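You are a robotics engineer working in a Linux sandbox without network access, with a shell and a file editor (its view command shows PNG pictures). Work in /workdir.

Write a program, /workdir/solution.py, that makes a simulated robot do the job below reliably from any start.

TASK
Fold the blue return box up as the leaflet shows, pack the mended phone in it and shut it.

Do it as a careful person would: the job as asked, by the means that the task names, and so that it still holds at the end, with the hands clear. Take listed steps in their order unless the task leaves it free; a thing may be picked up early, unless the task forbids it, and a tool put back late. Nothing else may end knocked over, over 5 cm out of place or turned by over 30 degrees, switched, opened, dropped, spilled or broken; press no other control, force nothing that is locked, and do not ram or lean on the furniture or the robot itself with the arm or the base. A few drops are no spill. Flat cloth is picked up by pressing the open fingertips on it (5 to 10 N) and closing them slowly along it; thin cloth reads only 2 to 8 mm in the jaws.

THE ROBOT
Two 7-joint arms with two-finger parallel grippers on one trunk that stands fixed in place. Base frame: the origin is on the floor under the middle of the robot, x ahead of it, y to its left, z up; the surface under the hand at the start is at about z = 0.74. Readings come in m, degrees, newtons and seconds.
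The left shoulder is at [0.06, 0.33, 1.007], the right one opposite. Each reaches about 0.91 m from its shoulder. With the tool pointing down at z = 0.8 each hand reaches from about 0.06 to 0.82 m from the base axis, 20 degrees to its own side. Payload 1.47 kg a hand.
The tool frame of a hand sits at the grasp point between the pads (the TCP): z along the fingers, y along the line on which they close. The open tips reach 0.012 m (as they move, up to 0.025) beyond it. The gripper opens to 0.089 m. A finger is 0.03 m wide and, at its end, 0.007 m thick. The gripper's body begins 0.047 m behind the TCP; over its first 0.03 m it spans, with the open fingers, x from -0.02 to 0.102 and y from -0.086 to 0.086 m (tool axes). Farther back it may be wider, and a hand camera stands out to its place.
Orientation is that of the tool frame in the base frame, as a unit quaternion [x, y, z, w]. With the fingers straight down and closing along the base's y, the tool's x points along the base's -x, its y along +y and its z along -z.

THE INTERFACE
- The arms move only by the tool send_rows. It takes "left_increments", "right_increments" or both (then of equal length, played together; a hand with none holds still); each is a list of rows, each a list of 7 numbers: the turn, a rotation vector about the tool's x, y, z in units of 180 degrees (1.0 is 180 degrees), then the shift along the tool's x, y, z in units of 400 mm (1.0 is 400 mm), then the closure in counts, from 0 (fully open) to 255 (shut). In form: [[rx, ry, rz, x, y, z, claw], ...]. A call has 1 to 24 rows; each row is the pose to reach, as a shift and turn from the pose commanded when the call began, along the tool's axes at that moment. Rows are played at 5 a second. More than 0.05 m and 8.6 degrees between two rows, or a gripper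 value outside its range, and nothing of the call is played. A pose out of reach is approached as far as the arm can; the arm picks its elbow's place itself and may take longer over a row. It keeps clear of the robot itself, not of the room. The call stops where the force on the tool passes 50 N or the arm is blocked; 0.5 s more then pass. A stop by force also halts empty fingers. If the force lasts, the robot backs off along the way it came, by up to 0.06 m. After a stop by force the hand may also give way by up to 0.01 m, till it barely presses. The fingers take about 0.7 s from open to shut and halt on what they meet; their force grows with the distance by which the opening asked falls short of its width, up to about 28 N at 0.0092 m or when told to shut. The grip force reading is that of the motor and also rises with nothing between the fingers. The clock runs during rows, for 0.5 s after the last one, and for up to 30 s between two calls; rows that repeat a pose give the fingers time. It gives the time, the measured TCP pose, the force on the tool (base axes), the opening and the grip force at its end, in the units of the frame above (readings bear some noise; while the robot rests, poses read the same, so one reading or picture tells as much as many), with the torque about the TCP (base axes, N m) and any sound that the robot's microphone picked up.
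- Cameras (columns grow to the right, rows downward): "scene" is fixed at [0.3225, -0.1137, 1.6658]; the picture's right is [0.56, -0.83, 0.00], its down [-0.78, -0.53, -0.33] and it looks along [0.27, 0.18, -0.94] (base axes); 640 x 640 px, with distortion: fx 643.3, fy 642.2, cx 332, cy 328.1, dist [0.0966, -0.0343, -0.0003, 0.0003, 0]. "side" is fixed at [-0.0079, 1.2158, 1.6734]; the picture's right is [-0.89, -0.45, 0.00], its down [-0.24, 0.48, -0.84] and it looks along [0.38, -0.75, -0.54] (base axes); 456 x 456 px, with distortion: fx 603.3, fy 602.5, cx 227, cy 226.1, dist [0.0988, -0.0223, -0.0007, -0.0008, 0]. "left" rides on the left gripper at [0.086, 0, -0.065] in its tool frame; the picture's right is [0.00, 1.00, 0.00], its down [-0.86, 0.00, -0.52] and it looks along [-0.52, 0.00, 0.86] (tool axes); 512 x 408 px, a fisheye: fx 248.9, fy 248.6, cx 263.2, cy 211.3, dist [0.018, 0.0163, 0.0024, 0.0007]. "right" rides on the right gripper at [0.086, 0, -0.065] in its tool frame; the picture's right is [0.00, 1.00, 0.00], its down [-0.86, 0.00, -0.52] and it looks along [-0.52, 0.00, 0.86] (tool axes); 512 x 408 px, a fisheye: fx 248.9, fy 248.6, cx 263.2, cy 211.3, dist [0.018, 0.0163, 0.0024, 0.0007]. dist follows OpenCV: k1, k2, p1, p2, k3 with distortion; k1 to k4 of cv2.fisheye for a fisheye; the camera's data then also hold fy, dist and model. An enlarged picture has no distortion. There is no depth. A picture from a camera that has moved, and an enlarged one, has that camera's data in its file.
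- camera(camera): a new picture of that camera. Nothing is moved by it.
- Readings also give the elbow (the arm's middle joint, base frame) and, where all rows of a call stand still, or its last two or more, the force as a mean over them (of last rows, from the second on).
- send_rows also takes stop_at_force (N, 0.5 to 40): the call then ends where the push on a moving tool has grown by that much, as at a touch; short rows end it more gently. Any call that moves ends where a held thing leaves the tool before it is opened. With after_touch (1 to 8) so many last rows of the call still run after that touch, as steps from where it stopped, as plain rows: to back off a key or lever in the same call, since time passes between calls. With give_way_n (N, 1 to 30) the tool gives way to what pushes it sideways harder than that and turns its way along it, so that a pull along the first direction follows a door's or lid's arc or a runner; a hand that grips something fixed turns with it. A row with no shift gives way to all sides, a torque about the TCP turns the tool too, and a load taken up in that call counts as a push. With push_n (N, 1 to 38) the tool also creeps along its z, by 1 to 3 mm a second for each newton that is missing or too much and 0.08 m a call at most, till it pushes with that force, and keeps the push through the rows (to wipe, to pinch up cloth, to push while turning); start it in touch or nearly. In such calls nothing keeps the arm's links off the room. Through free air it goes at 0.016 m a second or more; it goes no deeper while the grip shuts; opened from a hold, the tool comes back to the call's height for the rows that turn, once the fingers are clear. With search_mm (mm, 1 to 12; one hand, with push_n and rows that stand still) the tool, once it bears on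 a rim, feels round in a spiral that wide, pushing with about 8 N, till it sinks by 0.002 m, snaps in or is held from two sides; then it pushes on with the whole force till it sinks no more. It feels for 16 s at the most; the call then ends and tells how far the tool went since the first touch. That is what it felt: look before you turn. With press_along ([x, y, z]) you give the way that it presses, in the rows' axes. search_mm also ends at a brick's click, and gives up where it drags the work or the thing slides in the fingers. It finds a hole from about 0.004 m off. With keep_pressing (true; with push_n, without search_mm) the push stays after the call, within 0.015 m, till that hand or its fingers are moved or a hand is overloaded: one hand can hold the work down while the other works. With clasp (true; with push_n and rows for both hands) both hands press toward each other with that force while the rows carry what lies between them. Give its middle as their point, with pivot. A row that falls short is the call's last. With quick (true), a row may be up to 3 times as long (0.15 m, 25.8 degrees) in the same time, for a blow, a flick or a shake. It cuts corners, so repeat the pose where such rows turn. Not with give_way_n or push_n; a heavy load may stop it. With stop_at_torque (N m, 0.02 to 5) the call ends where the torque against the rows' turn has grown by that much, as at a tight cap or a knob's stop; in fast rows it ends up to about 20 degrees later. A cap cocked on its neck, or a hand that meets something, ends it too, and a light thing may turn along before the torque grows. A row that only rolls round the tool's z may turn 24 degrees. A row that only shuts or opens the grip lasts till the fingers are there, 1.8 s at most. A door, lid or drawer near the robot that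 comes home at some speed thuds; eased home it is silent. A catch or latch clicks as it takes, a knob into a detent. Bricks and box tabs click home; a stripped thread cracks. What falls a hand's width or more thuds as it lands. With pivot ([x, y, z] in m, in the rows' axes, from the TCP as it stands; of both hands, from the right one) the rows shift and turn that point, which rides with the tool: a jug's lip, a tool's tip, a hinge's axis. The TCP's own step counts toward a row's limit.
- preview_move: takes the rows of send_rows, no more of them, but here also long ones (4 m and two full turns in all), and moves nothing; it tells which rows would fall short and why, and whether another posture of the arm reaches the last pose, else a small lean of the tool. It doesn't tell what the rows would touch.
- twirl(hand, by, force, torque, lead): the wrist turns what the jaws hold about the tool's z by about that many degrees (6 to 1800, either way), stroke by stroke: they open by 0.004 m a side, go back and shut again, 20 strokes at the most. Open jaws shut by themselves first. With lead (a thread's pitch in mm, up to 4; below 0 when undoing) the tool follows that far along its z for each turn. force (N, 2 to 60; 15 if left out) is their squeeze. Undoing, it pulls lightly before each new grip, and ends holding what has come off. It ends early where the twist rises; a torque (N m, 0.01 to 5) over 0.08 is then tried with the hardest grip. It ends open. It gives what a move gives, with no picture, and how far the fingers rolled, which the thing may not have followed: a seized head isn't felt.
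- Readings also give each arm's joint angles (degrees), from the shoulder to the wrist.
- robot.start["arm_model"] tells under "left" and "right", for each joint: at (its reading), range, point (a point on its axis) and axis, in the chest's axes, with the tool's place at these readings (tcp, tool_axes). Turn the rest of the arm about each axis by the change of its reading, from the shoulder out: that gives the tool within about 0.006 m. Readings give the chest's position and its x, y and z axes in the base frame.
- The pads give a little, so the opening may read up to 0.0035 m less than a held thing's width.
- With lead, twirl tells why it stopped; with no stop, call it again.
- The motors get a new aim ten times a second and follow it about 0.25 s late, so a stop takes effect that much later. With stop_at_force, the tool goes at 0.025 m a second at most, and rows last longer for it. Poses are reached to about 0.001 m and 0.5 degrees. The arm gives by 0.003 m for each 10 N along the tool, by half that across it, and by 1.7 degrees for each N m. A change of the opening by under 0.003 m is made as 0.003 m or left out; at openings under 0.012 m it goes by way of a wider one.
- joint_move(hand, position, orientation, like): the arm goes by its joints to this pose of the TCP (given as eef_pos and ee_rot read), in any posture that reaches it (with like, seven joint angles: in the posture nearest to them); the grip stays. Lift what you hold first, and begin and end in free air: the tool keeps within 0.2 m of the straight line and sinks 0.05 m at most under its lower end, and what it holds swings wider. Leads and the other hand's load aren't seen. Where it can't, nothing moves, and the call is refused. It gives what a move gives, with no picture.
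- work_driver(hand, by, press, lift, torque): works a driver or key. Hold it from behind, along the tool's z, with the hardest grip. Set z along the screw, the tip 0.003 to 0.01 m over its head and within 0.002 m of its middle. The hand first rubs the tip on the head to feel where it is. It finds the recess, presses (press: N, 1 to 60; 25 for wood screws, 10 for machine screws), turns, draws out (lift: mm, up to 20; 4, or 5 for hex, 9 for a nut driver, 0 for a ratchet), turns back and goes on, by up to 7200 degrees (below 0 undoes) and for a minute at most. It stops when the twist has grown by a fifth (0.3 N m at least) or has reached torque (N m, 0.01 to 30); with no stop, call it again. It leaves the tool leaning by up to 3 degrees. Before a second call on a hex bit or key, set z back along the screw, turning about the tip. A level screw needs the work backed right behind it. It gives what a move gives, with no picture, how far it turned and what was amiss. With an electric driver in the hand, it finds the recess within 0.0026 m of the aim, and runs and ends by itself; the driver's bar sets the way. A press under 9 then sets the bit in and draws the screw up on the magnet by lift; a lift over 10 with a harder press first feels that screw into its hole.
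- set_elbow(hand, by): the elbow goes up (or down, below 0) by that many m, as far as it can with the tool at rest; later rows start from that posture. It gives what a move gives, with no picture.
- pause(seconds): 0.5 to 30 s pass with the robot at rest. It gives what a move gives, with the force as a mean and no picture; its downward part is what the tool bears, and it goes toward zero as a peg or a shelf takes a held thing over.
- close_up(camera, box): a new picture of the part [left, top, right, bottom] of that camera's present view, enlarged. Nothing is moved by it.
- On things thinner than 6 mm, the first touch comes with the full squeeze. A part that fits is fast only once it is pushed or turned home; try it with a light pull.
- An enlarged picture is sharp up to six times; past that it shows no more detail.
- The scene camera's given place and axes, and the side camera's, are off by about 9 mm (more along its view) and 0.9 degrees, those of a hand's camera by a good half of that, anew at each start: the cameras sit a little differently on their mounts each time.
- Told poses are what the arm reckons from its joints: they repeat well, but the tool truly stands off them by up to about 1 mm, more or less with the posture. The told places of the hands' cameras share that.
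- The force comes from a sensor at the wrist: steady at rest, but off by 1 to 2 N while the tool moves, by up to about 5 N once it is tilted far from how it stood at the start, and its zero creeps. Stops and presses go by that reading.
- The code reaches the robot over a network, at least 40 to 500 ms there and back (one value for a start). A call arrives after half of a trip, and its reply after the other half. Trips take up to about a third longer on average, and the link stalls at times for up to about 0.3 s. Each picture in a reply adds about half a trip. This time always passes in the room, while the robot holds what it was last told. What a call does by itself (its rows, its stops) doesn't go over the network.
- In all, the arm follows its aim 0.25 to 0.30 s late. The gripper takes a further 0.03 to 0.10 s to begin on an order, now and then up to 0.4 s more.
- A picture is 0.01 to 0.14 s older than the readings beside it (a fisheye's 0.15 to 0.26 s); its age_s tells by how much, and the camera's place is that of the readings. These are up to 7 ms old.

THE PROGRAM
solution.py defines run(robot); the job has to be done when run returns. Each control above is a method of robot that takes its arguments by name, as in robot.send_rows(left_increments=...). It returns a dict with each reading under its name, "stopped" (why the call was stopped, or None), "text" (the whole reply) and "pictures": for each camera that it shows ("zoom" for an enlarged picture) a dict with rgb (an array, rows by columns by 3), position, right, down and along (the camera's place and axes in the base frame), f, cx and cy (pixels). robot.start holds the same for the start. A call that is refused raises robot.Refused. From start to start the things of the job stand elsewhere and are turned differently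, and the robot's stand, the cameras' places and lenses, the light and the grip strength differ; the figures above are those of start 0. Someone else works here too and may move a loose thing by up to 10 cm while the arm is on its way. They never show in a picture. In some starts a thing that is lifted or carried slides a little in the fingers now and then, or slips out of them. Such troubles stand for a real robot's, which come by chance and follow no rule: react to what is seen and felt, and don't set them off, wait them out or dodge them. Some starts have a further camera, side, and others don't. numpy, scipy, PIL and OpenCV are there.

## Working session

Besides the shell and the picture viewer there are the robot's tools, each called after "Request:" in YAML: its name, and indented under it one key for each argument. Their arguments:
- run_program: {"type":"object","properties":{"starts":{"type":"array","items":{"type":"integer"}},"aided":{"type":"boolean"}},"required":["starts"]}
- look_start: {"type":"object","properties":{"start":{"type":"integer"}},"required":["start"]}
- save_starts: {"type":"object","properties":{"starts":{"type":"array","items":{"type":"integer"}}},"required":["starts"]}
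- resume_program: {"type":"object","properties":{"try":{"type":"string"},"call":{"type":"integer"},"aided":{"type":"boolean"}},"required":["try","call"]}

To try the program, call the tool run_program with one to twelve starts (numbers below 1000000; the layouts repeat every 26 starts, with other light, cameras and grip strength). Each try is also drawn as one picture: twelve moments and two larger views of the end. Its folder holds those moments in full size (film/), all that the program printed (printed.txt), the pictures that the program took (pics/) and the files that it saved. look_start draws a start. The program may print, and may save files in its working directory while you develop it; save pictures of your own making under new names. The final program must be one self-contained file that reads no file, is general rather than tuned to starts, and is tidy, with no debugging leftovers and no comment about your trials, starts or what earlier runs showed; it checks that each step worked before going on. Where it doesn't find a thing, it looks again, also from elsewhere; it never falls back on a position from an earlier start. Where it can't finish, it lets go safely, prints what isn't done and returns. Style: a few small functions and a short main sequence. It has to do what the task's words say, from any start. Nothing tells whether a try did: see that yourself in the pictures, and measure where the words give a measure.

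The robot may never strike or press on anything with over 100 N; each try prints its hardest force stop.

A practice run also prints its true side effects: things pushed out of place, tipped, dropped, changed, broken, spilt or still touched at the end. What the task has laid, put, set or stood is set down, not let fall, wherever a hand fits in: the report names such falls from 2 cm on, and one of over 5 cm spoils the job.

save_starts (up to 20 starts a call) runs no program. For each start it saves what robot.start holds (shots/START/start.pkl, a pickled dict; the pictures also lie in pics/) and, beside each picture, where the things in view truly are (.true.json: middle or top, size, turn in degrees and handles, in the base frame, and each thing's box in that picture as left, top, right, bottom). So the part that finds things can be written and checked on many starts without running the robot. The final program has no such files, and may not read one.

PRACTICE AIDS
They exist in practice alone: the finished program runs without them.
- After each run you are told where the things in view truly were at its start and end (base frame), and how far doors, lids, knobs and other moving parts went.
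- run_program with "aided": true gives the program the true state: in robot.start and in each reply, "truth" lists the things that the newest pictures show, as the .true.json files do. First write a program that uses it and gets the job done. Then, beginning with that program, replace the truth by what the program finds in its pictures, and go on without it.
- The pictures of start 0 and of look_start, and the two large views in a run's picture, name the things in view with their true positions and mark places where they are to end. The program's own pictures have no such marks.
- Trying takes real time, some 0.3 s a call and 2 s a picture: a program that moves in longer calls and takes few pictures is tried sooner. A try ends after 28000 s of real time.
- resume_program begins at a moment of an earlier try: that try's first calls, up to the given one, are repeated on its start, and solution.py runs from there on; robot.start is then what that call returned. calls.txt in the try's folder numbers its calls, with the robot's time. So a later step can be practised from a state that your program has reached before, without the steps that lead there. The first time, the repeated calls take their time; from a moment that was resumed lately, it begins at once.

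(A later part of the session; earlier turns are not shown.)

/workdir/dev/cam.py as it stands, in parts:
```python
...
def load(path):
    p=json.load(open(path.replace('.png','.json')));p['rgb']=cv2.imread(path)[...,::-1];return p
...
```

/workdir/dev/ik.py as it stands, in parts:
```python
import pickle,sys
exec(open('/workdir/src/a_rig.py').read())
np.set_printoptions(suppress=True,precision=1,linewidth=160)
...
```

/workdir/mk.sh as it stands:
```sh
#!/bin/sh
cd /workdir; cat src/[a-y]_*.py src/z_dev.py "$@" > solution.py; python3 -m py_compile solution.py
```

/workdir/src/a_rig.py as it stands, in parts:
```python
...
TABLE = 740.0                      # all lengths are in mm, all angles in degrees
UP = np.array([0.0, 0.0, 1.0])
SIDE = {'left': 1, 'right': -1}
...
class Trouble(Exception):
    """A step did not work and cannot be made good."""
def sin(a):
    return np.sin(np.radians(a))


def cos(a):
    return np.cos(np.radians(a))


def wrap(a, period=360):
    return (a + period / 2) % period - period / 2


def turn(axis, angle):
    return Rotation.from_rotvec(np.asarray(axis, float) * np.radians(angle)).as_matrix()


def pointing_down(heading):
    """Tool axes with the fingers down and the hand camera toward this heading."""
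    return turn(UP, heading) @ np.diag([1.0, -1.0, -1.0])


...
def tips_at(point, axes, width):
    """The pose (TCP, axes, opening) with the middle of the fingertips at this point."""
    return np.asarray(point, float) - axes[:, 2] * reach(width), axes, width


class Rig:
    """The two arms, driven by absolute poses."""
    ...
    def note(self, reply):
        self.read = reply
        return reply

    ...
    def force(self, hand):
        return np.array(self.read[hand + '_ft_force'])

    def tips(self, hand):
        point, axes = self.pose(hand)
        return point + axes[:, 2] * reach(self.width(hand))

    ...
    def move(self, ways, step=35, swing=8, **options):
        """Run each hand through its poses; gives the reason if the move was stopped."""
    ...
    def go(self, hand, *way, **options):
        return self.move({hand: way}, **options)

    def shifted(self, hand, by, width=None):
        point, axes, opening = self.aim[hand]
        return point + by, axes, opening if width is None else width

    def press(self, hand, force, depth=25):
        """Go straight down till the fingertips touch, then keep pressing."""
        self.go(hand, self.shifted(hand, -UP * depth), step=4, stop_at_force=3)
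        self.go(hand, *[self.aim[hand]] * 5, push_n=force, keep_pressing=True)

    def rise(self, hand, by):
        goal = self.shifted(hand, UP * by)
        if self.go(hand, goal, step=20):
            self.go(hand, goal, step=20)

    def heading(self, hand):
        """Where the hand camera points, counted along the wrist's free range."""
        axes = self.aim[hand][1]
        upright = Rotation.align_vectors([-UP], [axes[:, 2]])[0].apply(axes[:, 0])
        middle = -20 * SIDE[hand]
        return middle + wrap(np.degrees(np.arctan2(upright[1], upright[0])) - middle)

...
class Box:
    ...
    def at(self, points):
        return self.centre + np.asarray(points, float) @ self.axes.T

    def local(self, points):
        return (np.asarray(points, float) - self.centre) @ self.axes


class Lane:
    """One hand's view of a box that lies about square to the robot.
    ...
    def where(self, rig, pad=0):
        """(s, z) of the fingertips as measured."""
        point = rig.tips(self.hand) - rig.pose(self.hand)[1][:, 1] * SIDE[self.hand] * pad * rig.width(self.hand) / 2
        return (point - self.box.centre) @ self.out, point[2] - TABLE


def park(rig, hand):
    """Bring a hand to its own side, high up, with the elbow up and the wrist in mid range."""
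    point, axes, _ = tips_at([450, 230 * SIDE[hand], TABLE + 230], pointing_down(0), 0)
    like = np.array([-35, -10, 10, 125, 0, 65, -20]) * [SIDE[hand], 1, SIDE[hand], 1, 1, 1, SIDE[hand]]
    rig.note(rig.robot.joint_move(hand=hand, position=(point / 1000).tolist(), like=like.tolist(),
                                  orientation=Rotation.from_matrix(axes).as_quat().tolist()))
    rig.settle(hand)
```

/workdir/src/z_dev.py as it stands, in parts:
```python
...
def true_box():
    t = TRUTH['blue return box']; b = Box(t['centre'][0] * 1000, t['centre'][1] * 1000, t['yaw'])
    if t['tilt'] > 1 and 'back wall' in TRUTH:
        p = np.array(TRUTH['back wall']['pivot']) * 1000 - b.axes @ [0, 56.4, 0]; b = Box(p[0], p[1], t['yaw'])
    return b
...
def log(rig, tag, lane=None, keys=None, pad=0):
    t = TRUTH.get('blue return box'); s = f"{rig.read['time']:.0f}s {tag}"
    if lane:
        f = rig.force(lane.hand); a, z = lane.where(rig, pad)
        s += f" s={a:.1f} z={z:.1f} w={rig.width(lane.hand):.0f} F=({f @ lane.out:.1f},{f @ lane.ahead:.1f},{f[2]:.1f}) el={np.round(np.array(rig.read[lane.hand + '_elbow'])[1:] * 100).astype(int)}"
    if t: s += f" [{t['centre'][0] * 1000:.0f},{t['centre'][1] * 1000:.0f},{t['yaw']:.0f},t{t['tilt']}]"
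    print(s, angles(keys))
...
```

```bash
cd /workdir; cat > src/c_place.py <<'EOF'
HALF_OUTLINE = [(0, -93.5), (8, -96.5), (11, -104.5), (96.5, -104.5), (122, -100), (149, -87), (149, -56), (201.5, -51.5),
                (201.5, 51.5), (149, 56), (149, 87), (122, 100), (96.5, 104.7), (88, 105), (99, 112), (110, 123), (128, 156),
                (128, 197), (88, 211), (83.5, 214.3), (83.5, 240), (80, 250), (71, 257.5), (61, 260)]
OUTLINE = np.array(HALF_OUTLINE + [(-x, y) for x, y in HALF_OUTLINE[:0:-1]], np.float32)
MIDDLE = np.array([0.0, 45.0, 0.0])


def stroke(rig, box, by, shift):
    """Press two fingertips on the flat blank and turn and slide it about its middle."""
    middle, arms = box.at(MIDDLE), {}
    for hand in SIDE:
        outward = SIDE[hand] * turn(UP, -by / 2)[:, 1]
        radius = next(r for r in range(125, 0, -5)
                      if cv2.pointPolygonTest(OUTLINE, box.local(middle + r * outward)[:2].tolist(), True) > 24)
        arms[hand] = radius * outward

    def pose(hand, k, z):
        return tips_at(middle + k * shift + turn(UP, k * by) @ arms[hand] + UP * z, pointing_down((k - 0.5) * by), 0)

    rig.move({hand: [pose(hand, 0, 45), pose(hand, 0, 10)] for hand in SIDE})
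    rig.move({hand: [pose(hand, 0, 0)] * 3 for hand in SIDE}, step=4)
    rig.move({hand: [rig.aim[hand]] * 3 for hand in SIDE}, push_n=15)
    depth = {hand: rig.tips(hand)[2] - TABLE for hand in SIDE}
    rig.move({hand: [pose(hand, k, depth[hand]) for k in np.linspace(0, 1, 9)[1:]] for hand in SIDE}, step=15, push_n=15)
    rig.rise(SIDE, 45)


def square_up(rig, eyes):
    """Bring the flat blank in front of the robot with its lid to the left."""
    spot = np.array([np.clip(500, eyes.edge + 140, eyes.edge + 190), 95, TABLE])
    for _ in range(12):
        box = eyes.blank()
        by, shift = wrap(-box.yaw), spot - box.at(MIDDLE)
        if abs(by) < 5 and np.linalg.norm(shift) < 18:
            return box
        if np.linalg.norm(shift) > 45:
            by = 0
        stroke(rig, box, np.clip(1.1 * by, -66, 66), 1.1 * shift)
    raise Trouble('the blank could not be slid into place')


EOF
python3 - <<'EOF'
import re
s=open('/workdir/src/a_rig.py').read()
old=s[s.index("    def rise(self, hand, by):"):s.index("    def heading(self, hand):")]
new='''    def rise(self, hands, by):
        ways = {hand: [self.shifted(hand, UP * by)] for hand in hands}
        if self.move(ways, step=20):
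            self.move(ways, step=20)

'''
s=s.replace(old,new)
open('/workdir/src/a_rig.py','w').write(s)
s=open('/workdir/src/z_dev.py').read()
s+='''
class TrueEyes:
    def __init__(self, rig, edge=320): self.rig, self.edge = rig, edge
    def blank(self):
        self.rig.note(self.rig.robot.camera(camera='scene')) if False else None
        b = true_box(); log(self.rig, 'look', None, 'x'); return b
'''
open('/workdir/src/z_dev.py','w').write(s)
EOF
cat > dev/p1.py <<'EOF'
def catch_edge(rig, lane, edge, force):
    h = lane.hand; P = lambda s, z: lane.pose(s, z, 9, 30, 1)
    rig.go(h, P(edge + 8, 40), P(edge + 8, 10), step=25); rig.go(h, *[rig.aim[h]] * 2); zero = rig.force(h)
    rig.go(h, P(edge + 8, -6), step=3, stop_at_force=2)
    s, z = edge - 3, lane.where(rig, 1)[1]
    for _ in range(10):
        rig.go(h, *[P(s, z)] * 3, step=4)
        f = rig.force(h) - zero; n = f @ lane.out
        if n > force - 1 + 0.5 * max(f[2], 0): break
        s -= np.clip((force - n) * 0.7, 1, 3.5); z += np.clip((f[2] - 0.5) * 0.4, -0.3, 1)
    return s, z

def run(robot):
    rig = Rig(robot); K = 'fw bw l tf'
    for h in SIDE: park(rig, h)
    box = square_up(rig, TrueEyes(rig))
    L, R = Lane(box, 'left', -32), Lane(box, 'right', -32)
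    rig.move({'left': [L.pose(85, 60, 15)], 'right': [R.pose(125, 60, 9, 30, 1)]})
    log(rig, 'ready', R, K)
    rig.go('left', L.pose(85, 14, 15), step=25); rig.press('left', 20); log(rig, 'hold', L, K)
    s, z = catch_edge(rig, R, 104.5, 6); log(rig, 'caught', R, K, 1)
    rig.go('right', *[R.pose(s - 160 * (1 - cos(a)) - a * 0.03, z + 160 * sin(a), 9 + a * 0.6, 30, 1) for a in range(2, 47, 2)], step=8); log(rig, 'lifted', R, K, 1)
    rig.go('right', R.pose(100, 125, 35, 30, 1), step=15); log(rig, 'away', R, K)
    rig.go('right', R.pose(135, 60, 35), R.pose(125, 7, 35), step=15); log(rig, 'free', R, K)
    rig.go('right', R.pose(95, 7, 35), step=8); log(rig, 'prop', R, K)
    rig.rise(['left'], 30); log(rig, 'left up', R, K)
    rig.go('left', L.pose(15, 45, 27), L.pose(15, 25, 27), step=20)
    rig.go('left', *[rig.aim['left']] * 8, push_n=15); rig.go('left', *[rig.aim['left']] * 5, push_n=25, keep_pressing=True); log(rig, 'hold', L, K); log(rig, 'prop', R, K)
    def away(): rig.go('right', R.pose(70, 45, 35), R.pose(115, 30, 35), step=10); log(rig, 'rest', R, K); rig.go('right', R.pose(92, 18, 35), R.pose(70, 32, 35), step=8)
    for s, z in ((92, 18), (82, 26), (70, 32), (58, 34), (46, 32)):
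        rig.go('right', R.pose(s, z, 35), step=4); log(rig, 'push', R, K)
    away()
    rig.go('right', R.pose(58, 34, 35), R.pose(46, 32, 35), step=4); log(rig, 'push', R, K)
    rig.note(robot.pause(seconds=20)); log(rig, 'held', R, K); away()
    for s, z in ((58, 34), (46, 32), (36, 26), (29, 18), (26, 13), (25, 10)):
        rig.go('right', R.pose(s, z, 35), step=4); log(rig, 'push', R, K)
    rig.go('right', R.pose(36, 35, 35), step=6); away()
EOF
./mk.sh dev/p1.py
```

```text
(no output)
```

Request:
run_program:
  starts: [6]
  aided: true

```text
start 6: the program ran to its end; ended at 143 s after 70 calls; force stops 2, the hardest at 50 N; side effects: return box is still touched; picture: runs/026_start6/film.png
truly, at the start (base frame, m): blue return box middle [0.458, 0.104, 0.741], turned -96.0 degrees; mended phone middle [0.56, -0.242, 0.748], turned 41.0 degrees; blue return box inside top [0.462, 0.104, 0.743], turned -96.0 degrees; blue return box left inner wall middle [0.475, 0.28, 0.741], turned to 0.0 degrees (shut 90.0, open 0.0); blue return box left wall top middle [0.473, 0.253, 0.741], turned to 0.0 degrees (shut 90.0, open 0.0); blue return box left outer wall middle [0.47, 0.226, 0.741], turned to 0.0 degrees (shut 90.0, open 0.0); blue return box left back ear middle [0.548, 0.215, 0.741], turned to 0.0 degrees (shut 90.0, open 0.0); blue return box right inner wall middle [0.44, -0.072, 0.741], turned to 0.0 degrees (shut 90.0, open 0.0); blue return box left front ear middle [0.391, 0.231, 0.741], turned to -0.0 degrees (shut 90.0, open 0.0); blue return box left lid wing middle [0.629, 0.192, 0.741], turned to 0.0 degrees (shut 90.0, open 0.0); blue return box right wall top middle [0.443, -0.045, 0.741], turned to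 0.0 degrees (shut 90.0, open 0.0); blue return box right outer wall middle [0.445, -0.018, 0.741], turned to 0.0 degrees (shut 90.0, open 0.0); blue return box back wall middle [0.538, 0.096, 0.741], turned to -0.0 degrees (shut 90.0, open 0.0); blue return box right front ear middle [0.367, -0.007, 0.741], turned to -0.0 degrees (shut 90.0, open 0.0); blue return box right back ear middle [0.525, -0.022, 0.741], turned to 0.0 degrees (shut 90.0, open 0.0); blue return box front wall middle [0.378, 0.112, 0.741], turned to 0.0 degrees (shut 90.0, open 0.0)
truly, at the end (base frame, m): blue return box middle [0.507, 0.052, 0.741], turned -3.0 degrees; mended phone middle [0.56, -0.242, 0.748], turned 41.0 degrees; blue return box inside top [0.507, 0.056, 0.743], turned -3.0 degrees; blue return box front wall middle [0.504, -0.007, 0.765], turned to 82.2 degrees (shut 90.0, open 0.0); blue return box back wall middle [0.512, 0.132, 0.747], turned to 13.4 degrees (shut 90.0, open 0.0); blue return box left front ear middle [0.385, -0.008, 0.763], turned to -18.6 degrees (shut 90.0, open 0.0); blue return box left outer wall middle [0.385, 0.059, 0.742], turned to 0.1 degrees (shut 90.0, open 0.0); blue return box left back ear middle [0.392, 0.138, 0.747], turned to 0.4 degrees (shut 90.0, open 0.0); blue return box left wall top middle [0.357, 0.061, 0.742], turned to -0.0 degrees (shut 90.0, open 0.0); blue return box lid middle [0.516, 0.209, 0.765], turned to 0.1 degrees (shut 90.0, open 0.0); blue return box left inner wall middle [0.331, 0.062, 0.742], turned to -0.0 degrees (shut 90.0, open 0.0); blue return box left lid wing middle [0.412, 0.216, 0.766], turned to 0.6 degrees (shut 90.0, open 0.0); blue return box right front ear middle [0.621, -0.022, 0.763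], turned to -18.6 degrees (shut 90.0, open 0.0); blue return box right outer wall middle [0.629, 0.045, 0.742], turned to 0.2 degrees (shut 90.0, open 0.0); blue return box right back ear middle [0.631, 0.124, 0.747], turned to 0.5 degrees (shut 90.0, open 0.0); blue return box right wall top middle [0.657, 0.044, 0.742], turned to 0.6 degrees (shut 90.0, open 0.0)
truly, parts that move: blue return box left inner wall turns from 90 (shut) to 0 (open) degrees: 0 at the start, 0 to 0 on the way, -0 at the end; blue return box left wall top turns from 90 (shut) to 0 (open) degrees: 0 at the start, 0 to 0 on the way, -0 at the end; blue return box left outer wall turns from 90 (shut) to 0 (open) degrees: 0 at the start, 0 to 1.9 on the way, 0.1 at the end; blue return box left back ear turns from 90 (shut) to 0 (open) degrees: 0 at the start, 0 to 0.4 on the way, 0.4 at the end; blue return box right inner wall turns from 90 (shut) to 0 (open) degrees: 0 at the start, 0 to 0 on the way, -0 at the end; blue return box left front ear turns from 90 (shut) to 0 (open) degrees: -0 at the start, -36.1 to 0.7 on the way, -18.6 at the end; blue return box left lid wing turns from 90 (shut) to 0 (open) degrees: 0 at the start, 0 to 0.7 on the way, 0.6 at the end; blue return box right wall top turns from 90 (shut) to 0 (open) degrees: 0 at the start, 0 to 1.1 on the way, 0.6 at the end
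9,52,-5,t0] 
59s look [501,52,-3,t0] 
61s ready s=112.8 z=54.5 w=30 F=(-0.0,0.4,-0.2) el=[-28 128] [501,52,-3,t0] fw=0 bw=-0 l=0 tf=0
64s hold s=82.5 z=2.9 w=0 F=(1.3,-7.3,20.6) el=[ 32 127] [503,51,-4,t0] fw=0 bw=0 l=0 tf=0
72s caught s=104.8 z=1.0 w=31 F=(6.0,0.8,-0.2) el=[-26 126] [503,51,-4,t0] fw=-0 bw=-0 l=0 tf=0
78s lifted s=54.2 z=118.3 w=31 F=(6.3,-0.7,3.8) el=[-30 129] [505,68,-3,t44] fw=5 bw=44 l=1 tf=0
79s away s=88.1 z=133.1 w=30 F=(0.1,0.0,0.2) el=[-31 130] [504,52,-3,t11] fw=1 bw=11 l=1 tf=0
82s free s=125.2 z=6.5 w=0 F=(0.1,0.3,0.1) el=[-32 126] [504,52,-3,t11] fw=1 bw=11 l=1 tf=0
83s prop s=95.1 z=6.9 w=0 F=(0.4,-0.3,0.0) el=[-31 126] [504,53,-3,t14] fw=1 bw=13 l=1 tf=0
84s left up s=95.4 z=6.7 w=0 F=(0.1,-0.1,0.1) el=[-31 126] [503,53,-3,t13] fw=1 bw=13 l=1 tf=0
90s hold s=14.8 z=7.4 w=0 F=(2.2,-7.5,23.3) el=[ 32 126] [504,52,-3,t7] fw=18 bw=13 l=0 tf=0
90s prop s=96.8 z=5.1 w=0 F=(2.8,0.9,-5.2) el=[-31 126] [504,52,-3,t7] fw=18 bw=13 l=0 tf=0
92s push s=93.1 z=16.8 w=0 F=(2.5,-0.1,-5.0) el=[-31 126] [504,51,-3,t6] fw=34 bw=13 l=0 tf=0
93s push s=83.8 z=24.1 w=0 F=(4.1,0.7,-5.4) el=[-31 126] [505,51,-3,t3] fw=54 bw=13 l=0 tf=0
94s push s=72.3 z=30.5 w=0 F=(3.5,-0.7,-2.5) el=[-30 126] [505,52,-3,t1] fw=79 bw=13 l=0 tf=0
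96s push s=59.2 z=33.7 w=0 F=(4.6,-0.3,-1.7) el=[-30 126] [505,52,-3,t0] fw=96 bw=13 l=0 tf=0
97s push s=48.5 z=31.9 w=0 F=(5.8,-0.8,-2.3) el=[-30 126] [505,52,-3,t0] fw=112 bw=13 l=0 tf=0
100s rest s=115.4 z=30.5 w=0 F=(-0.1,-0.3,-0.3) el=[-31 127] [505,52,-3,t0] fw=56 bw=13 l=0 tf=0
104s push s=49.3 z=31.0 w=0 F=(5.5,-0.3,-1.0) el=[-30 126] [506,52,-3,t0] fw=111 bw=13 l=0 tf=0
125s held s=48.6 z=31.5 w=0 F=(4.2,1.0,-0.8) el=[-30 126] [506,52,-3,t0] fw=112 bw=13 l=0 tf=0
127s rest s=115.5 z=30.4 w=0 F=(0.1,0.1,-0.4) el=[-32 127] [506,52,-3,t0] fw=64 bw=13 l=0 tf=0
131s push s=58.8 z=33.1 w=0 F=(2.8,-1.0,-0.5) el=[-30 126] [506,52,-3,t0] fw=97 bw=13 l=0 tf=0
132s push s=48.2 z=30.8 w=0 F=(5.1,-1.3,-0.9) el=[-29 126] [506,52,-3,t0] fw=113 bw=13 l=0 tf=0
134s push s=37.8 z=26.5 w=0 F=(5.2,-1.0,1.0) el=[-29 125] [507,52,-3,t0] fw=131 bw=13 l=0 tf=0
135s push s=33.2 z=22.0 w=0 F=(9.9,-4.5,9.7) el=[-29 125] [507,52,-3,t0] fw=140 bw=13 l=0 tf=0
136s push s=30.9 z=19.8 w=0 F=(13.4,-6.1,15.3) el=[-29 125] [507,52,-3,t0] fw=146 bw=13 l=0 tf=0
137s push s=29.8 z=18.2 w=0 F=(14.1,-7.4,18.4) el=[-29 125] [507,52,-3,t0] fw=149 bw=13 l=0 tf=0
141s rest s=115.6 z=29.4 w=0 F=(-0.1,-0.0,0.1) el=[-31 127] [507,52,-3,t0] fw=82 bw=13 l=0 tf=0
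```

```bash
cd /workdir; head -20 runs/026_start6/printed.txt; cat runs/026_start6/calls.txt | cut -c1-150 | head -80
```

```text
8s look [458,104,-96,t0] 
19s look [462,57,-45,t0] 
  STOP stopped in row 5 (right hand): the force on the tool passed its limit at 50 N (the readings are from
27s look [474,56,-33,t0] 
  STOP stopped in row 8 (right hand): the force on the tool passed its limit at 50 N (the readings are from
35s look [483,49,-15,t0] 
44s look [492,49,-6,t0] 
52s look [499,52,-5,t0] 
59s look [501,52,-3,t0] 
61s ready s=112.8 z=54.5 w=30 F=(-0.0,0.4,-0.2) el=[-28 128] [501,52,-3,t0] fw=0 bw=-0 l=0 tf=0
64s hold s=82.5 z=2.9 w=0 F=(1.3,-7.3,20.6) el=[ 32 127] [503,51,-4,t0] fw=0 bw=0 l=0 tf=0
72s caught s=104.8 z=1.0 w=31 F=(6.0,0.8,-0.2) el=[-26 126] [503,51,-4,t0] fw=-0 bw=-0 l=0 tf=0
78s lifted s=54.2 z=118.3 w=31 F=(6.3,-0.7,3.8) el=[-30 129] [505,68,-3,t44] fw=5 bw=44 l=1 tf=0
79s away s=88.1 z=133.1 w=30 F=(0.1,0.0,0.2) el=[-31 130] [504,52,-3,t11] fw=1 bw=11 l=1 tf=0
82s free s=125.2 z=6.5 w=0 F=(0.1,0.3,0.1) el=[-32 126] [504,52,-3,t11] fw=1 bw=11 l=1 tf=0
83s prop s=95.1 z=6.9 w=0 F=(0.4,-0.3,0.0) el=[-31 126] [504,53,-3,t14] fw=1 bw=13 l=1 tf=0
84s left up s=95.4 z=6.7 w=0 F=(0.1,-0.1,0.1) el=[-31 126] [503,53,-3,t13] fw=1 bw=13 l=1 tf=0
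90s hold s=14.8 z=7.4 w=0 F=(2.2,-7.5,23.3) el=[ 32 126] [504,52,-3,t7] fw=18 bw=13 l=0 tf=0
90s prop s=96.8 z=5.1 w=0 F=(2.8,0.9,-5.2) el=[-31 126] [504,52,-3,t7] fw=18 bw=13 l=0 tf=0
92s push s=93.1 z=16.8 w=0 F=(2.5,-0.1,-5.0) el=[-31 126] [504,51,-3,t6] fw=34 bw=13 l=0 tf=0
1 3.8 s joint_move
2 8.0 s joint_move
3 10.8 s send_rows
4 12.5 s send_rows
5 13.8 s send_rows
6 17.7 s send_rows
7 19.0 s send_rows
8 21.7 s send_rows
9 23.3 s send_rows
10 24.6 s send_rows
11 26.2 s send_rows
12 27.4 s send_rows
13 28.9 s send_rows
14 30.6 s send_rows
15 31.8 s send_rows
16 34.1 s send_rows
17 35.4 s send_rows
18 37.1 s send_rows
19 38.7 s send_rows
20 40.1 s send_rows
21 42.4 s send_rows
22 43.7 s send_rows
23 45.1 s send_rows
24 46.8 s send_rows
25 48.0 s send_rows
26 50.3 s send_rows
27 51.6 s send_rows
28 52.9 s send_rows
29 54.5 s send_rows
30 55.8 s send_rows
31 58.1 s send_rows
32 59.3 s send_rows
33 60.7 s send_rows
34 61.8 s send_rows
35 62.8 s send_rows
36 64.5 s send_rows
37 65.9 s send_rows
38 67.0 s send_rows
39 68.1 s send_rows
40 70.0 s send_rows
41 71.3 s send_rows
42 72.5 s send_rows
43 77.8 s send_rows
44 79.3 s send_rows
45 81.9 s send_rows
46 83.4 s send_rows
47 84.5 s send_rows
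48 86.3 s send_rows
49 88.6 s send_rows
50 90.3 s send_rows
51 91.5 s send_rows
52 93.0 s send_rows
53 94.5 s send_rows
54 95.9 s send_rows
55 97.4 s send_rows
56 99.7 s send_rows
57 101.9 s send_rows
58 104.2 s send_rows
59 124.8 s pause
60 127.1 s send_rows
61 129.3 s send_rows
62 130.8 s send_rows
63 132.3 s send_rows
64 133.5 s send_rows
65 134.8 s send_rows
66 135.9 s send_rows
67 136.7 s send_rows
68 138.4 s send_rows
69 140.9 s send_rows
70 143.1 s send_rows
```

View /workdir/runs/026_start6/film.png

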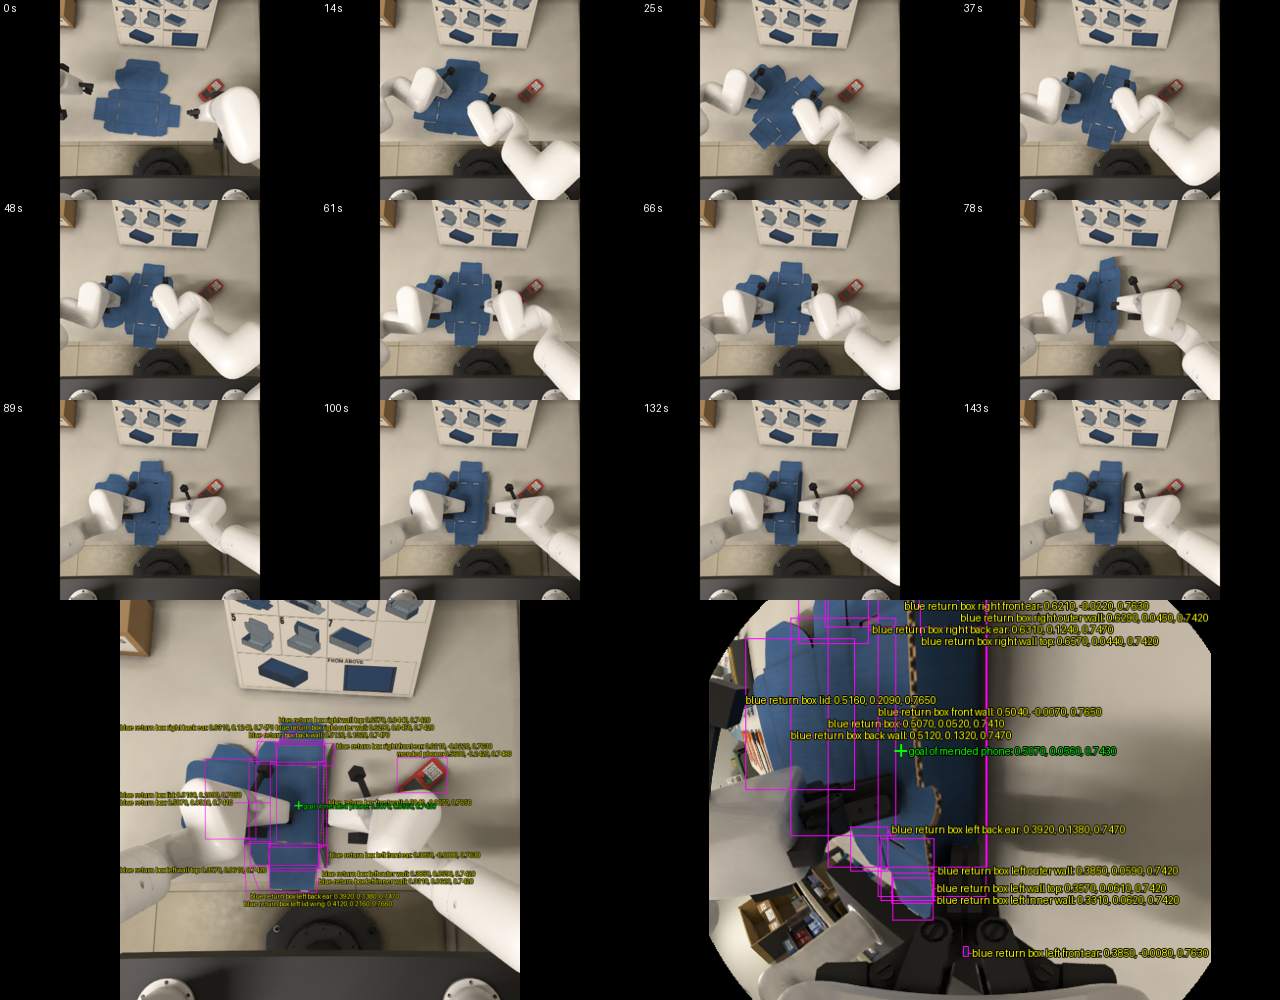

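```bash
cd /workdir; python3 - <<'EOF'
import json,glob
for n in range(26):
    t=json.load(open(glob.glob(f'shots/{n}/pics/*scene*.true.json')[0]))['things']; T={x['name']:x for x in t}
    b=T.get('blue return box'); p=T.get('mended phone')
    print(n,b and (b['centre'][:2],b['yaw']),p and (p['centre'][:2],p['yaw']))
EOF
cat > dev/d2.py <<'EOF'
def stroke(rig, box, by, shift, sink, step):
    middle, arms = box.at(MIDDLE), {}
    for hand in SIDE:
        outward = SIDE[hand] * turn(UP, -by / 2)[:, 1]
        radius = next(r for r in range(125, 0, -5)
                      if cv2.pointPolygonTest(OUTLINE, box.local(middle + r * outward)[:2].tolist(), True) > 24)
        arms[hand] = radius * outward
    def pose(hand, k, z):
        return tips_at(middle + k * shift + turn(UP, k * by) @ arms[hand] + UP * z, pointing_down((k - 0.5) * by), 0)
    rig.move({hand: [pose(hand, 0, 45), pose(hand, 0, 10)] for hand in SIDE})
    rig.move({hand: [pose(hand, 0, 3 - sink)] * 3 for hand in SIDE}, step=4); F0 = [rig.force(h) for h in SIDE]
    g0 = [box.local(rig.tips(h))[:2].round() for h in SIDE]
    rig.move({hand: [pose(hand, k, 3 - sink) for k in np.linspace(0, 1, 5)[1:]] for hand in SIDE}, step=step)
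    F1 = [rig.force(h) for h in SIDE]; b = true_box(); g1 = [b.local(rig.tips(h))[:2].round() for h in SIDE]
    rig.rise(SIDE, 45); b = true_box()
    print(f'sink {sink} step {step} by {by} got {wrap(b.yaw - box.yaw):.0f} shift {shift[:2].round()} got {(b.at(MIDDLE) - middle)[:2].round()}', 'F', *np.round(F0 + F1).astype(int), 'grip', *g0, *g1)
def run(robot):
    rig = Rig(robot)
    for h in SIDE: park(rig, h)
    spot = true_box().at(MIDDLE); spot[1] = 120
    for by, sink, step in ((0, 9, 15), (60, 9, 15), (-60, 9, 35), (60, 14, 15), (-60, 5, 6), (0, 14, 15)):
        b = true_box(); stroke(rig, b, by, spot - b.at(MIDDLE) + (by == 0) * np.array([0, 40 if sink == 9 else -50, 0]), sink, step)
EOF
./mk.sh dev/d2.py
```

```text
0 ([0.636, 0.031], 55.0) ([0.594, -0.205], 69.0)
1 ([0.574, 0.024], -54.0) ([0.724, -0.212], -66.0)
2 ([0.541, 0.148], -156.0) ([0.435, -0.172], 141.0)
3 ([0.583, 0.0], -69.0) ([0.668, -0.271], 66.0)
4 ([0.599, 0.082], 142.0) ([0.625, -0.248], 25.0)
5 ([0.392, -0.018], -40.0) ([0.392, -0.277], -53.0)
6 ([0.458, 0.104], -96.0) ([0.56, -0.242], 41.0)
7 ([0.566, 0.154], -55.0) ([0.623, -0.199], -36.0)
8 ([0.581, 0.078], 7.0) ([0.489, -0.203], -126.0)
9 ([0.54, 0.083], 2.0) ([0.6, -0.204], -167.0)
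10 ([0.491, 0.125], -66.0) ([0.527, -0.16], 145.0)
11 ([0.45, 0.001], -8.0) ([0.445, -0.247], -170.0)
12 ([0.511, -0.035], -45.0) ([0.466, -0.258], 35.0)
13 ([0.531, 0.088], -44.0) ([0.633, -0.233], 131.0)
14 ([0.588, 0.087], -111.0) ([0.635, -0.26], 120.0)
15 ([0.684, 0.02], 62.0) ([0.673, -0.272], 119.0)
16 ([0.511, -0.057], -39.0) ([0.599, -0.307], -75.0)
17 ([0.548, 0.087], -11.0) ([0.434, -0.169], -131.0)
18 ([0.489, -0.018], 134.0) ([0.581, -0.238], 122.0)
19 ([0.439, -0.015], -131.0) ([0.414, -0.251], -118.0)
20 ([0.543, 0.037], -41.0) ([0.661, -0.206], -165.0)
21 ([0.535, -0.018], -117.0) ([0.637, -0.375], 88.0)
22 ([0.564, 0.123], 18.0) ([0.773, -0.12], 179.0)
23 ([0.554, 0.025], -71.0) ([0.696, -0.209], -135.0)
24 ([0.528, 0.017], -8.0) ([0.418, -0.157], 157.0)
25 ([0.57, -0.019], -18.0) ([0.674, -0.218], 122.0)
```

Request:
run_program:
  starts: [6,13]
  aided: true

```text
start 6: the program ran to its end; ended at 56 s after 26 calls; force stops 2, the hardest at 50 N; side effects: none; picture: runs/027_start6/film.png
truly, at the start (base frame, m): blue return box middle [0.458, 0.104, 0.741], turned -96.0 degrees; mended phone middle [0.56, -0.242, 0.748], turned 41.0 degrees; blue return box inside top [0.462, 0.104, 0.743], turned -96.0 degrees; blue return box left inner wall middle [0.475, 0.28, 0.741], turned to 0.0 degrees (shut 90.0, open 0.0); blue return box left wall top middle [0.473, 0.253, 0.741], turned to 0.0 degrees (shut 90.0, open 0.0); blue return box left outer wall middle [0.47, 0.226, 0.741], turned to 0.0 degrees (shut 90.0, open 0.0); blue return box left back ear middle [0.548, 0.215, 0.741], turned to 0.0 degrees (shut 90.0, open 0.0); blue return box right inner wall middle [0.44, -0.072, 0.741], turned to 0.0 degrees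 (shut 90.0, open 0.0); blue return box left front ear middle [0.391, 0.231, 0.741], turned to -0.0 degrees (shut 90.0, open 0.0); blue return box left lid wing middle [0.629, 0.192, 0.741], turned to 0.0 degrees (shut 90.0, open 0.0); blue return box right wall top middle [0.443, -0.045, 0.741], turned to 0.0 degrees (shut 90.0, open 0.0); blue return box right outer wall middle [0.445, -0.018, 0.741], turned to 0.0 degrees (shut 90.0, open 0.0); blue return box back wall middle [0.538, 0.096, 0.741], turned to -0.0 degrees (shut 90.0, open 0.0); blue return box right front ear middle [0.367, -0.007, 0.741], turned to -0.0 degrees (shut 90.0, open 0.0); blue return box right back ear middle [0.525, -0.022, 0.741], turned to 0.0 degrees (shut 90.0, open 0.0); blue return box front wall middle [0.378, 0.112, 0.741], turned to 0.0 degrees (shut 90.0, open 0.0)
truly, at the end (base frame, m): blue return box middle [0.466, 0.094, 0.742], turned -115.0 degrees; mended phone middle [0.56, -0.242, 0.748], turned 41.0 degrees; blue return box inside top [0.47, 0.092, 0.743], turned -115.0 degrees; blue return box left outer wall middle [0.519, 0.204, 0.742], turned to 0.0 degrees (shut 90.0, open 0.0); blue return box right back ear middle [0.486, -0.048, 0.742], turned to 0.1 degrees (shut 90.0, open 0.0); blue return box left wall top middle [0.531, 0.229, 0.742], turned to 1.0 degrees (shut 90.0, open 0.0); blue return box left front ear middle [0.446, 0.236, 0.742], turned to 0.3 degrees (shut 90.0, open 0.0); blue return box left inner wall middle [0.542, 0.253, 0.742], turned to -0.0 degrees (shut 90.0, open 0.0); blue return box back wall middle [0.539, 0.059, 0.742], turned to 0.0 degrees (shut 90.0, open 0.0); blue return box right lid wing middle [0.567, -0.07, 0.742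], turned to 0.2 degrees (shut 90.0, open 0.0); blue return box right outer wall middle [0.414, -0.017, 0.742], turned to 0.0 degrees (shut 90.0, open 0.0); blue return box left back ear middle [0.589, 0.168, 0.742], turned to 0.5 degrees (shut 90.0, open 0.0); blue return box right wall top middle [0.402, -0.041, 0.742], turned to 0.9 degrees (shut 90.0, open 0.0); blue return box lid middle [0.61, 0.025, 0.742], turned to 0.0 degrees (shut 90.0, open 0.0); blue return box right inner wall middle [0.39, -0.066, 0.742], turned to -0.0 degrees (shut 90.0, open 0.0); blue return box front wall middle [0.394, 0.128, 0.742], turned to 0.2 degrees (shut 90.0, open 0.0)
truly, parts that move: blue return box left inner wall turns from 90 (shut) to 0 (open) degrees: 0 at the start, 0 to 0 on the way, -0 at the end; blue return box left wall top turns from 90 (shut) to 0 (open) degrees: 0 at the start, 0 to 1 on the way, 1 at the end; blue return box left outer wall turns from 90 (shut) to 0 (open) degrees: 0 at the start, -0.1 to 0.1 on the way, 0 at the end; blue return box left back ear turns from 90 (shut) to 0 (open) degrees: 0 at the start, -0.1 to 0.5 on the way, 0.5 at the end; blue return box right inner wall turns from 90 (shut) to 0 (open) degrees: 0 at the start, 0 to 0 on the way, -0 at the end; blue return box left front ear turns from 90 (shut) to 0 (open) degrees: -0 at the start, -0 to 0.3 on the way, 0.3 at the end; blue return box left lid wing turns from 90 (shut) to 0 (open) degrees: 0 at the start, 0 to 0.3 on the way, 0.3 at the end; blue return box right wall top turns from 90 (shut) to 0 (open) degrees: 0 at the start, 0 to 1.1 on the way, 0.9 at the end
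sink 9 step 15 by 0 got 0 shift [ 0. 61.] got [ 3. 55.] F [-8  1 20] [-5 -4 16] [-1 -6 16] [ 1 -6 14] grip [-124.   33.] [125.  61.] [-128.   31.] [119.  59.]
sink 9 step 15 by 60 got 37 shift [ -3. -34.] got [ -5. -27.] F [-6  3 18] [-5 -6 17] [ 3  1 15] [-7  1 14] grip [-83.  83.] [114.  -4.] [-78.  49.] [129.  41.]
  STOP stopped in row 3 (left hand): the force on the tool passed its limit at 50 N (the readings are from 
sink 9 step 35 by -60 got -4 shift [ 2. -7.] got [ 3. -2.] F [-8  1 23] [-3 -4 13] [0 0 0] [0 0 0] grip [-125.   48.] [127.  45.] [-124.   48.] [128.  46.]
  STOP stopped in row 3 (right hand): the force on the tool passed its limit at 50 N (the readings are from
sink 14 step 15 by 60 got 1 shift [-0. -5.] got [3. 2.] F [-10   2  27] [-8 -8 26] [-2  1  4] [-1  0  1] grip [-67. 151.] [ 66. -58.] [-67. 151.] [ 66. -59.]
sink 5 step 6 by -60 got -53 shift [-3. -7.] got [ 6. -8.] F [-5  1 13] [-2 -2  8] [-4  3 12] [ 2 -2  7] grip [-124.   41.] [125.  51.] [-122.   47.] [126.  28.]
sink 14 step 15 by 0 got 0 shift [ -9. -49.] got [ -5. -44.] F [-12   4  31] [-8 -8 23] [ 1 11 24] [ 1  5 17] grip [-114.   -7.] [76. 82.] [-109.   -7.] [79. 81.]

start 13: the program ran to its end; ended at 61 s after 26 calls; force stops 1, the hardest at 50 N; side effects: none; picture: runs/027_start13/film.png
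truly, at the start (base frame, m): blue return box middle [0.531, 0.088, 0.741], turned -44.0 degrees; mended phone middle [0.633, -0.233, 0.748], turned 131.0 degrees; blue return box inside top [0.534, 0.091, 0.743], turned -44.0 degrees; blue return box left wall top middle [0.423, 0.191, 0.741], turned to 0.0 degrees (shut 90.0, open 0.0); blue return box left inner wall middle [0.403, 0.21, 0.741], turned to 0.0 degrees (shut 90.0, open 0.0); blue return box left outer wall middle [0.443, 0.173, 0.741], turned to 0.0 degrees (shut 90.0, open 0.0); blue return box left front ear middle [0.39, 0.113, 0.741], turned to -0.0 degrees (shut 90.0, open 0.0); blue return box left back ear middle [0.5, 0.228, 0.741], turned to 0.0 degrees (shut 90.0, open 0.0); blue return box left lid wing middle [0.567, 0.276, 0.741], turned to 0.0 degrees (shut 90.0, open 0.0); blue return box front wall middle [0.475, 0.03, 0.741], turned to 0.0 degrees (shut 90.0, open 0.0); blue return box back wall middle [0.587, 0.146, 0.741], turned to -0.0 degrees (shut 90.0, open 0.0); blue return box right front ear middle [0.562, -0.052, 0.741], turned to -0.0 degrees (shut 90.0, open 0.0); blue return box lid middle [0.641, 0.203, 0.741], turned to -0.0 degrees (shut 90.0, open 0.0); blue return box right outer wall middle [0.619, 0.003, 0.741], turned to 0.0 degrees (shut 90.0, open 0.0); blue return box right wall top middle [0.639, -0.016, 0.741], turned to 0.0 degrees (shut 90.0, open 0.0); blue return box right inner wall middle [0.658, -0.035, 0.741], turned to 0.0 degrees (shut 90.0, open 0.0)
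truly, at the end (base frame, m): blue return box middle [0.558, 0.035, 0.742], turned -13.0 degrees; mended phone middle [0.633, -0.233, 0.748], turned 131.0 degrees; blue return box inside top [0.559, 0.039, 0.743], turned -13.0 degrees; blue return box front wall middle [0.54, -0.044, 0.742], turned to 0.0 degrees (shut 90.0, open 0.0); blue return box lid middle [0.593, 0.19, 0.742], turned to 0.0 degrees (shut 90.0, open 0.0); blue return box left lid wing middle [0.492, 0.215, 0.742], turned to 0.8 degrees (shut 90.0, open 0.0); blue return box tuck flap middle [0.609, 0.264, 0.742], turned to 0.6 degrees (shut 90.0, open 0.0); blue return box back wall middle [0.576, 0.114, 0.742], turned to -0.0 degrees (shut 90.0, open 0.0); blue return box right front ear middle [0.657, -0.069, 0.742], turned to 0.5 degrees (shut 90.0, open 0.0); blue return box left back ear middle [0.459, 0.138, 0.742], turned to 0.6 degrees (shut 90.0, open 0.0); blue return box right outer wall middle [0.677, 0.008, 0.742], turned to 0.1 degrees (shut 90.0, open 0.0); blue return box right lid wing middle [0.695, 0.169, 0.742], turned to 0.9 degrees (shut 90.0, open 0.0); blue return box left front ear middle [0.424, -0.016, 0.742], turned to 1.3 degrees (shut 90.0, open 0.0); blue return box right wall top middle [0.704, 0.002, 0.742], turned to 0.1 degrees (shut 90.0, open 0.0); blue return box left outer wall middle [0.438, 0.062, 0.742], turned to 0.3 degrees (shut 90.0, open 0.0); blue return box right back ear middle [0.692, 0.086, 0.742], turned to 0.7 degrees (shut 90.0, open 0.0)
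truly, parts that move: blue return box left wall top turns from 90 (shut) to 0 (open) degrees: 0 at the start, 0 to 0 on the way, -0 at the end; blue return box left inner wall turns from 90 (shut) to 0 (open) degrees: 0 at the start, 0 to 0 on the way, 0 at the end; blue return box left outer wall turns from 90 (shut) to 0 (open) degrees: 0 at the start, 0 to 0.4 on the way, 0.3 at the end; blue return box left front ear turns from 90 (shut) to 0 (open) degrees: -0 at the start, -0 to 1.4 on the way, 1.3 at the end; blue return box left back ear turns from 90 (shut) to 0 (open) degrees: 0 at the start, 0 to 0.6 on the way, 0.6 at the end; blue return box left lid wing turns from 90 (shut) to 0 (open) degrees: 0 at the start, 0 to 0.8 on the way, 0.8 at the end; blue return box front wall turns from 90 (shut) to 0 (open) degrees: 0 at the start, 0 to 0.3 on the way, 0 at the end; blue return box back wall turns from 90 (shut) to 0 (open) degrees: -0 at the start, -0.2 to -0 on the way, -0 at the end
sink 9 step 15 by 0 got 0 shift [ 0. 40.] got [ 3. 31.] F [-6  2 16] [-6 -3 15] [-1 -5 13] [-1 -5 13] grip [-86. 135.] [ 87. -44.] [-91. 138.] [ 81. -40.]
sink 9 step 15 by 60 got 35 shift [ -3. -31.] got [ -6. -28.] F [-5  2 13] [-4 -4 14] [ 4  5 11] [-2 -1 12] grip [-29. 167.] [ 30. -75.] [-73. 140.] [ 84. -53.]
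  STOP stopped in row 2 (left hand): the force on the tool passed its limit at 50 N (the readings are from 
sink 9 step 35 by -60 got -2 shift [ 3. -3.] got [ 3. -1.] F [-7  2 18] [-4 -3 12] [0 0 1] [0 0 0] grip [-79. 142.] [ 79. -51.] [-82. 140.] [ 79. -49.]
sink 14 step 15 by 60 got 31 shift [ 1. -2.] got [ 7. -4.] F [-8  3 21] [-8 -7 23] [ 7  4 18] [-10  -4  21] grip [ 43. 164.] [-39. -72.] [-16. 170.] [ 18. -72.]
sink 5 step 6 by -60 got -33 shift [-6.  2.] got [15. -1.] F [-3  2  8] [-2 -2  8] [-4  2 10] [ 3 -1  7] grip [-21. 168.] [ 22. -73.] [ 15. 164.] [-53. -71.]
sink 14 step 15 by 0 got 0 shift [-21. -47.] got [-15. -38.] F [-10   4  24] [-8 -6 22] [ 4  8 18] [ 2  5 17] grip [-27. 168.] [ 30. -76.] [-27. 159.] [ 26. -83.]
```

```bash
cd /workdir; for f in e3 e4 e5; do echo "== $f"; cat dev/$f.py | cut -c1-220 | head -40; done
```

```text
== e3
def run(robot):
    g=Rig(robot); B=boxof(g); K='rbe bw'
    RL=B.ori([S(20),0,-C(20)],[0,-1,0]); RR=B.ori([0,0,-1],[0,-1,0])
    g.go(left=[B.tip((-70,20,100),RL)],right=[B.tip((220,0,100),RR)])
    press(g,B,'left',(-70,20),RL,F=25); rep(g,B,'left','hold',K)
    w=70; c=claw_of(w/1000); RR=B.ori([-S(10),0,-C(10)],[0,-1,0]); off=(0,-w/2,0)
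    T=lambda x,z:B.tip((x,79,z),RR,c,off)
    g.go(right=[T(156,60)]); g.go(right=[T(156,10)])
    g.go(step=0.003,right=[T(156,-4)],opts=dict(stop_at_force=2))
    z0=tippos(g,B,'right',off)[2]-0.3
    g.go(step=0.002,right=[T(146,z0)]); rep(g,B,'right','edge',K,off)
    r=146-95
    g.go(step=0.002,right=[T(95+r*C(a),z0+r*S(a)) for a in range(5,36,5)]); rep(g,B,'right',f'lift',K,off)
    g.go(step=0.005,right=[T(155,25),T(155,2)]); rep(g,B,'right',f'free',K,off)
    g.go(step=0.004,right=[T(146,2),T(140,12),T(132,20),T(120,25)]); rep(g,B,'right',f'under',K,off)
    snap(g,'right',B.p(120,79,25),90)
    for x,z in ((110,25),(97,25),(90,25),(83,25),(75,22),(70,16),(65,10)):
        g.go(step=0.004,right=[T(x,z)]); rep(g,B,'right',f'x{x}',K,off)
        g.go(step=0.008,right=[T(130,15)]); rep(g,B,'right',f'  back',K,off)
== e4
def run(robot):
    g=Rig(robot); B=boxof(g); K='fw rfe lfe'
    g.go(left=swing(g,'left',B.p(-80,90,150),-6),right=swing(g,'right',B.p(100,-130,150),-96))
    RL=B.ori([0,-S(22),-C(22)],[0,1,0])
    hold(g,B,'left',(-42,-4),RL,c=claw_of(0.075),F=30,z0=18); rep(g,B,'left','hold',K); print(bx(g),g.read['left_torque'])
    B=boxof(g)
    w=30; c=claw_of(w/1000); RR=B.ori([0,S(9),-C(9)],[1,0,0]); off=(0,w/2,0); X=-32
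    T=lambda y,z:B.tip((X,-y,z),RR,c,off)
    g.go(right=[T(125,60)])
    y,z0,y1,f0=catch_edge(g,B,'right',T,off,102,9,np.array([0,1,0]),K,True)
    print('holder',B.R.T@g.force('left'),bx(g))
    for A in (5,10,15,20,25,30):
        g.go(step=0.003,right=[T(y-48*(1-C(a)),z0+48*S(a)) for a in (A-2.5,A)]); rep(g,B,'right',f'lift {A}',K,off)
    print(bx(g))
    g.go(step=0.005,right=[T(112,25),T(112,2.5)]); rep(g,B,'right',f'free',K,off)
    if g.truth['front wall']['now']<3: return
    B=boxof(g); X=70
    g.go(step=0.02,right=[T(112,4)])
    g.go(step=0.004,right=[T(110,2.5),T(103,2.5),T(96,12),T(90,20),T(80,25)]); rep(g,B,'right',f'under',K,off);print(bx(g))
    RR=B.ori([0,0,-1],[1,0,0])
    for x,z,t in ((58,30,0),(58,30,20),(35,25,0),(25,12,0),(22,8,0),(22,5,0),(22,5,10)):
        g.go(step=0.004,right=[T(58,30),T(x,z)]); 
        if t: g.note(robot.pause(seconds=t))
        rep(g,B,'right',f'x{x}',K,off)
        g.go(step=0.008,right=[T(58,30),T(90,15)]); rep(g,B,'right',f'  back',K,off)
    print(bx(g))
== e5
def run(robot):
    g=Rig(robot); B=boxof(g); K='fw rfe lfe'; h='right'
    g.go(left=swing(g,'left',B.p(-200,50,250),-90),right=swing(g,'right',B.p(40,-80,150),-96))
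    out=(0,-1); side=1
    P=lambda t,w,z=3,y=-42:pinch_pose(B,(45,y),out,t,w,side,z)
    g.go(right=[P(-3,72,40)]); g.go(step=0.01,right=[P(-3,72,10)])
    g.go(step=0.004,right=[P(-3,72,-4)],opts=dict(stop_at_force=3)); rep(g,B,h,'touch',K,(0,-36,0))
    z=tippos(g,B,h,(0,-36,0))[2]
    g.go(right=[g.cmd[h]]*4,opts=press_opts(g,h,20,False)); rep(g,B,h,'press',K,(0,-36,0)); print(g.read['right_torque'])
    g.cmd[h]=P(-3,72,z)[:2]
    def step(t,w):
        r=g.go(turn=2.5,right=[P(t,w,z),P(t,w,z)],opts=press_opts(g,h,20,False)); rep(g,B,h,f't{t} w{w}',K,(0,-w/2,0)); print('    ',g.read['right_gripper_width'],g.read['right_finger_force'],g.read['right_torque'],bx(g)
    step(-3,66); step(-3,61); snap(g,'side',B.p(45,-80,0),40)
    step(3,61); step(9,58); snap(g,'side',B.p(45,-80,0),40); step(15,58); step(22,55); step(30,55); snap(g,'side',B.p(45,-80,0),40)
    step(30,80)
    release(g,h); rep(g,B,h,'free',K)
```

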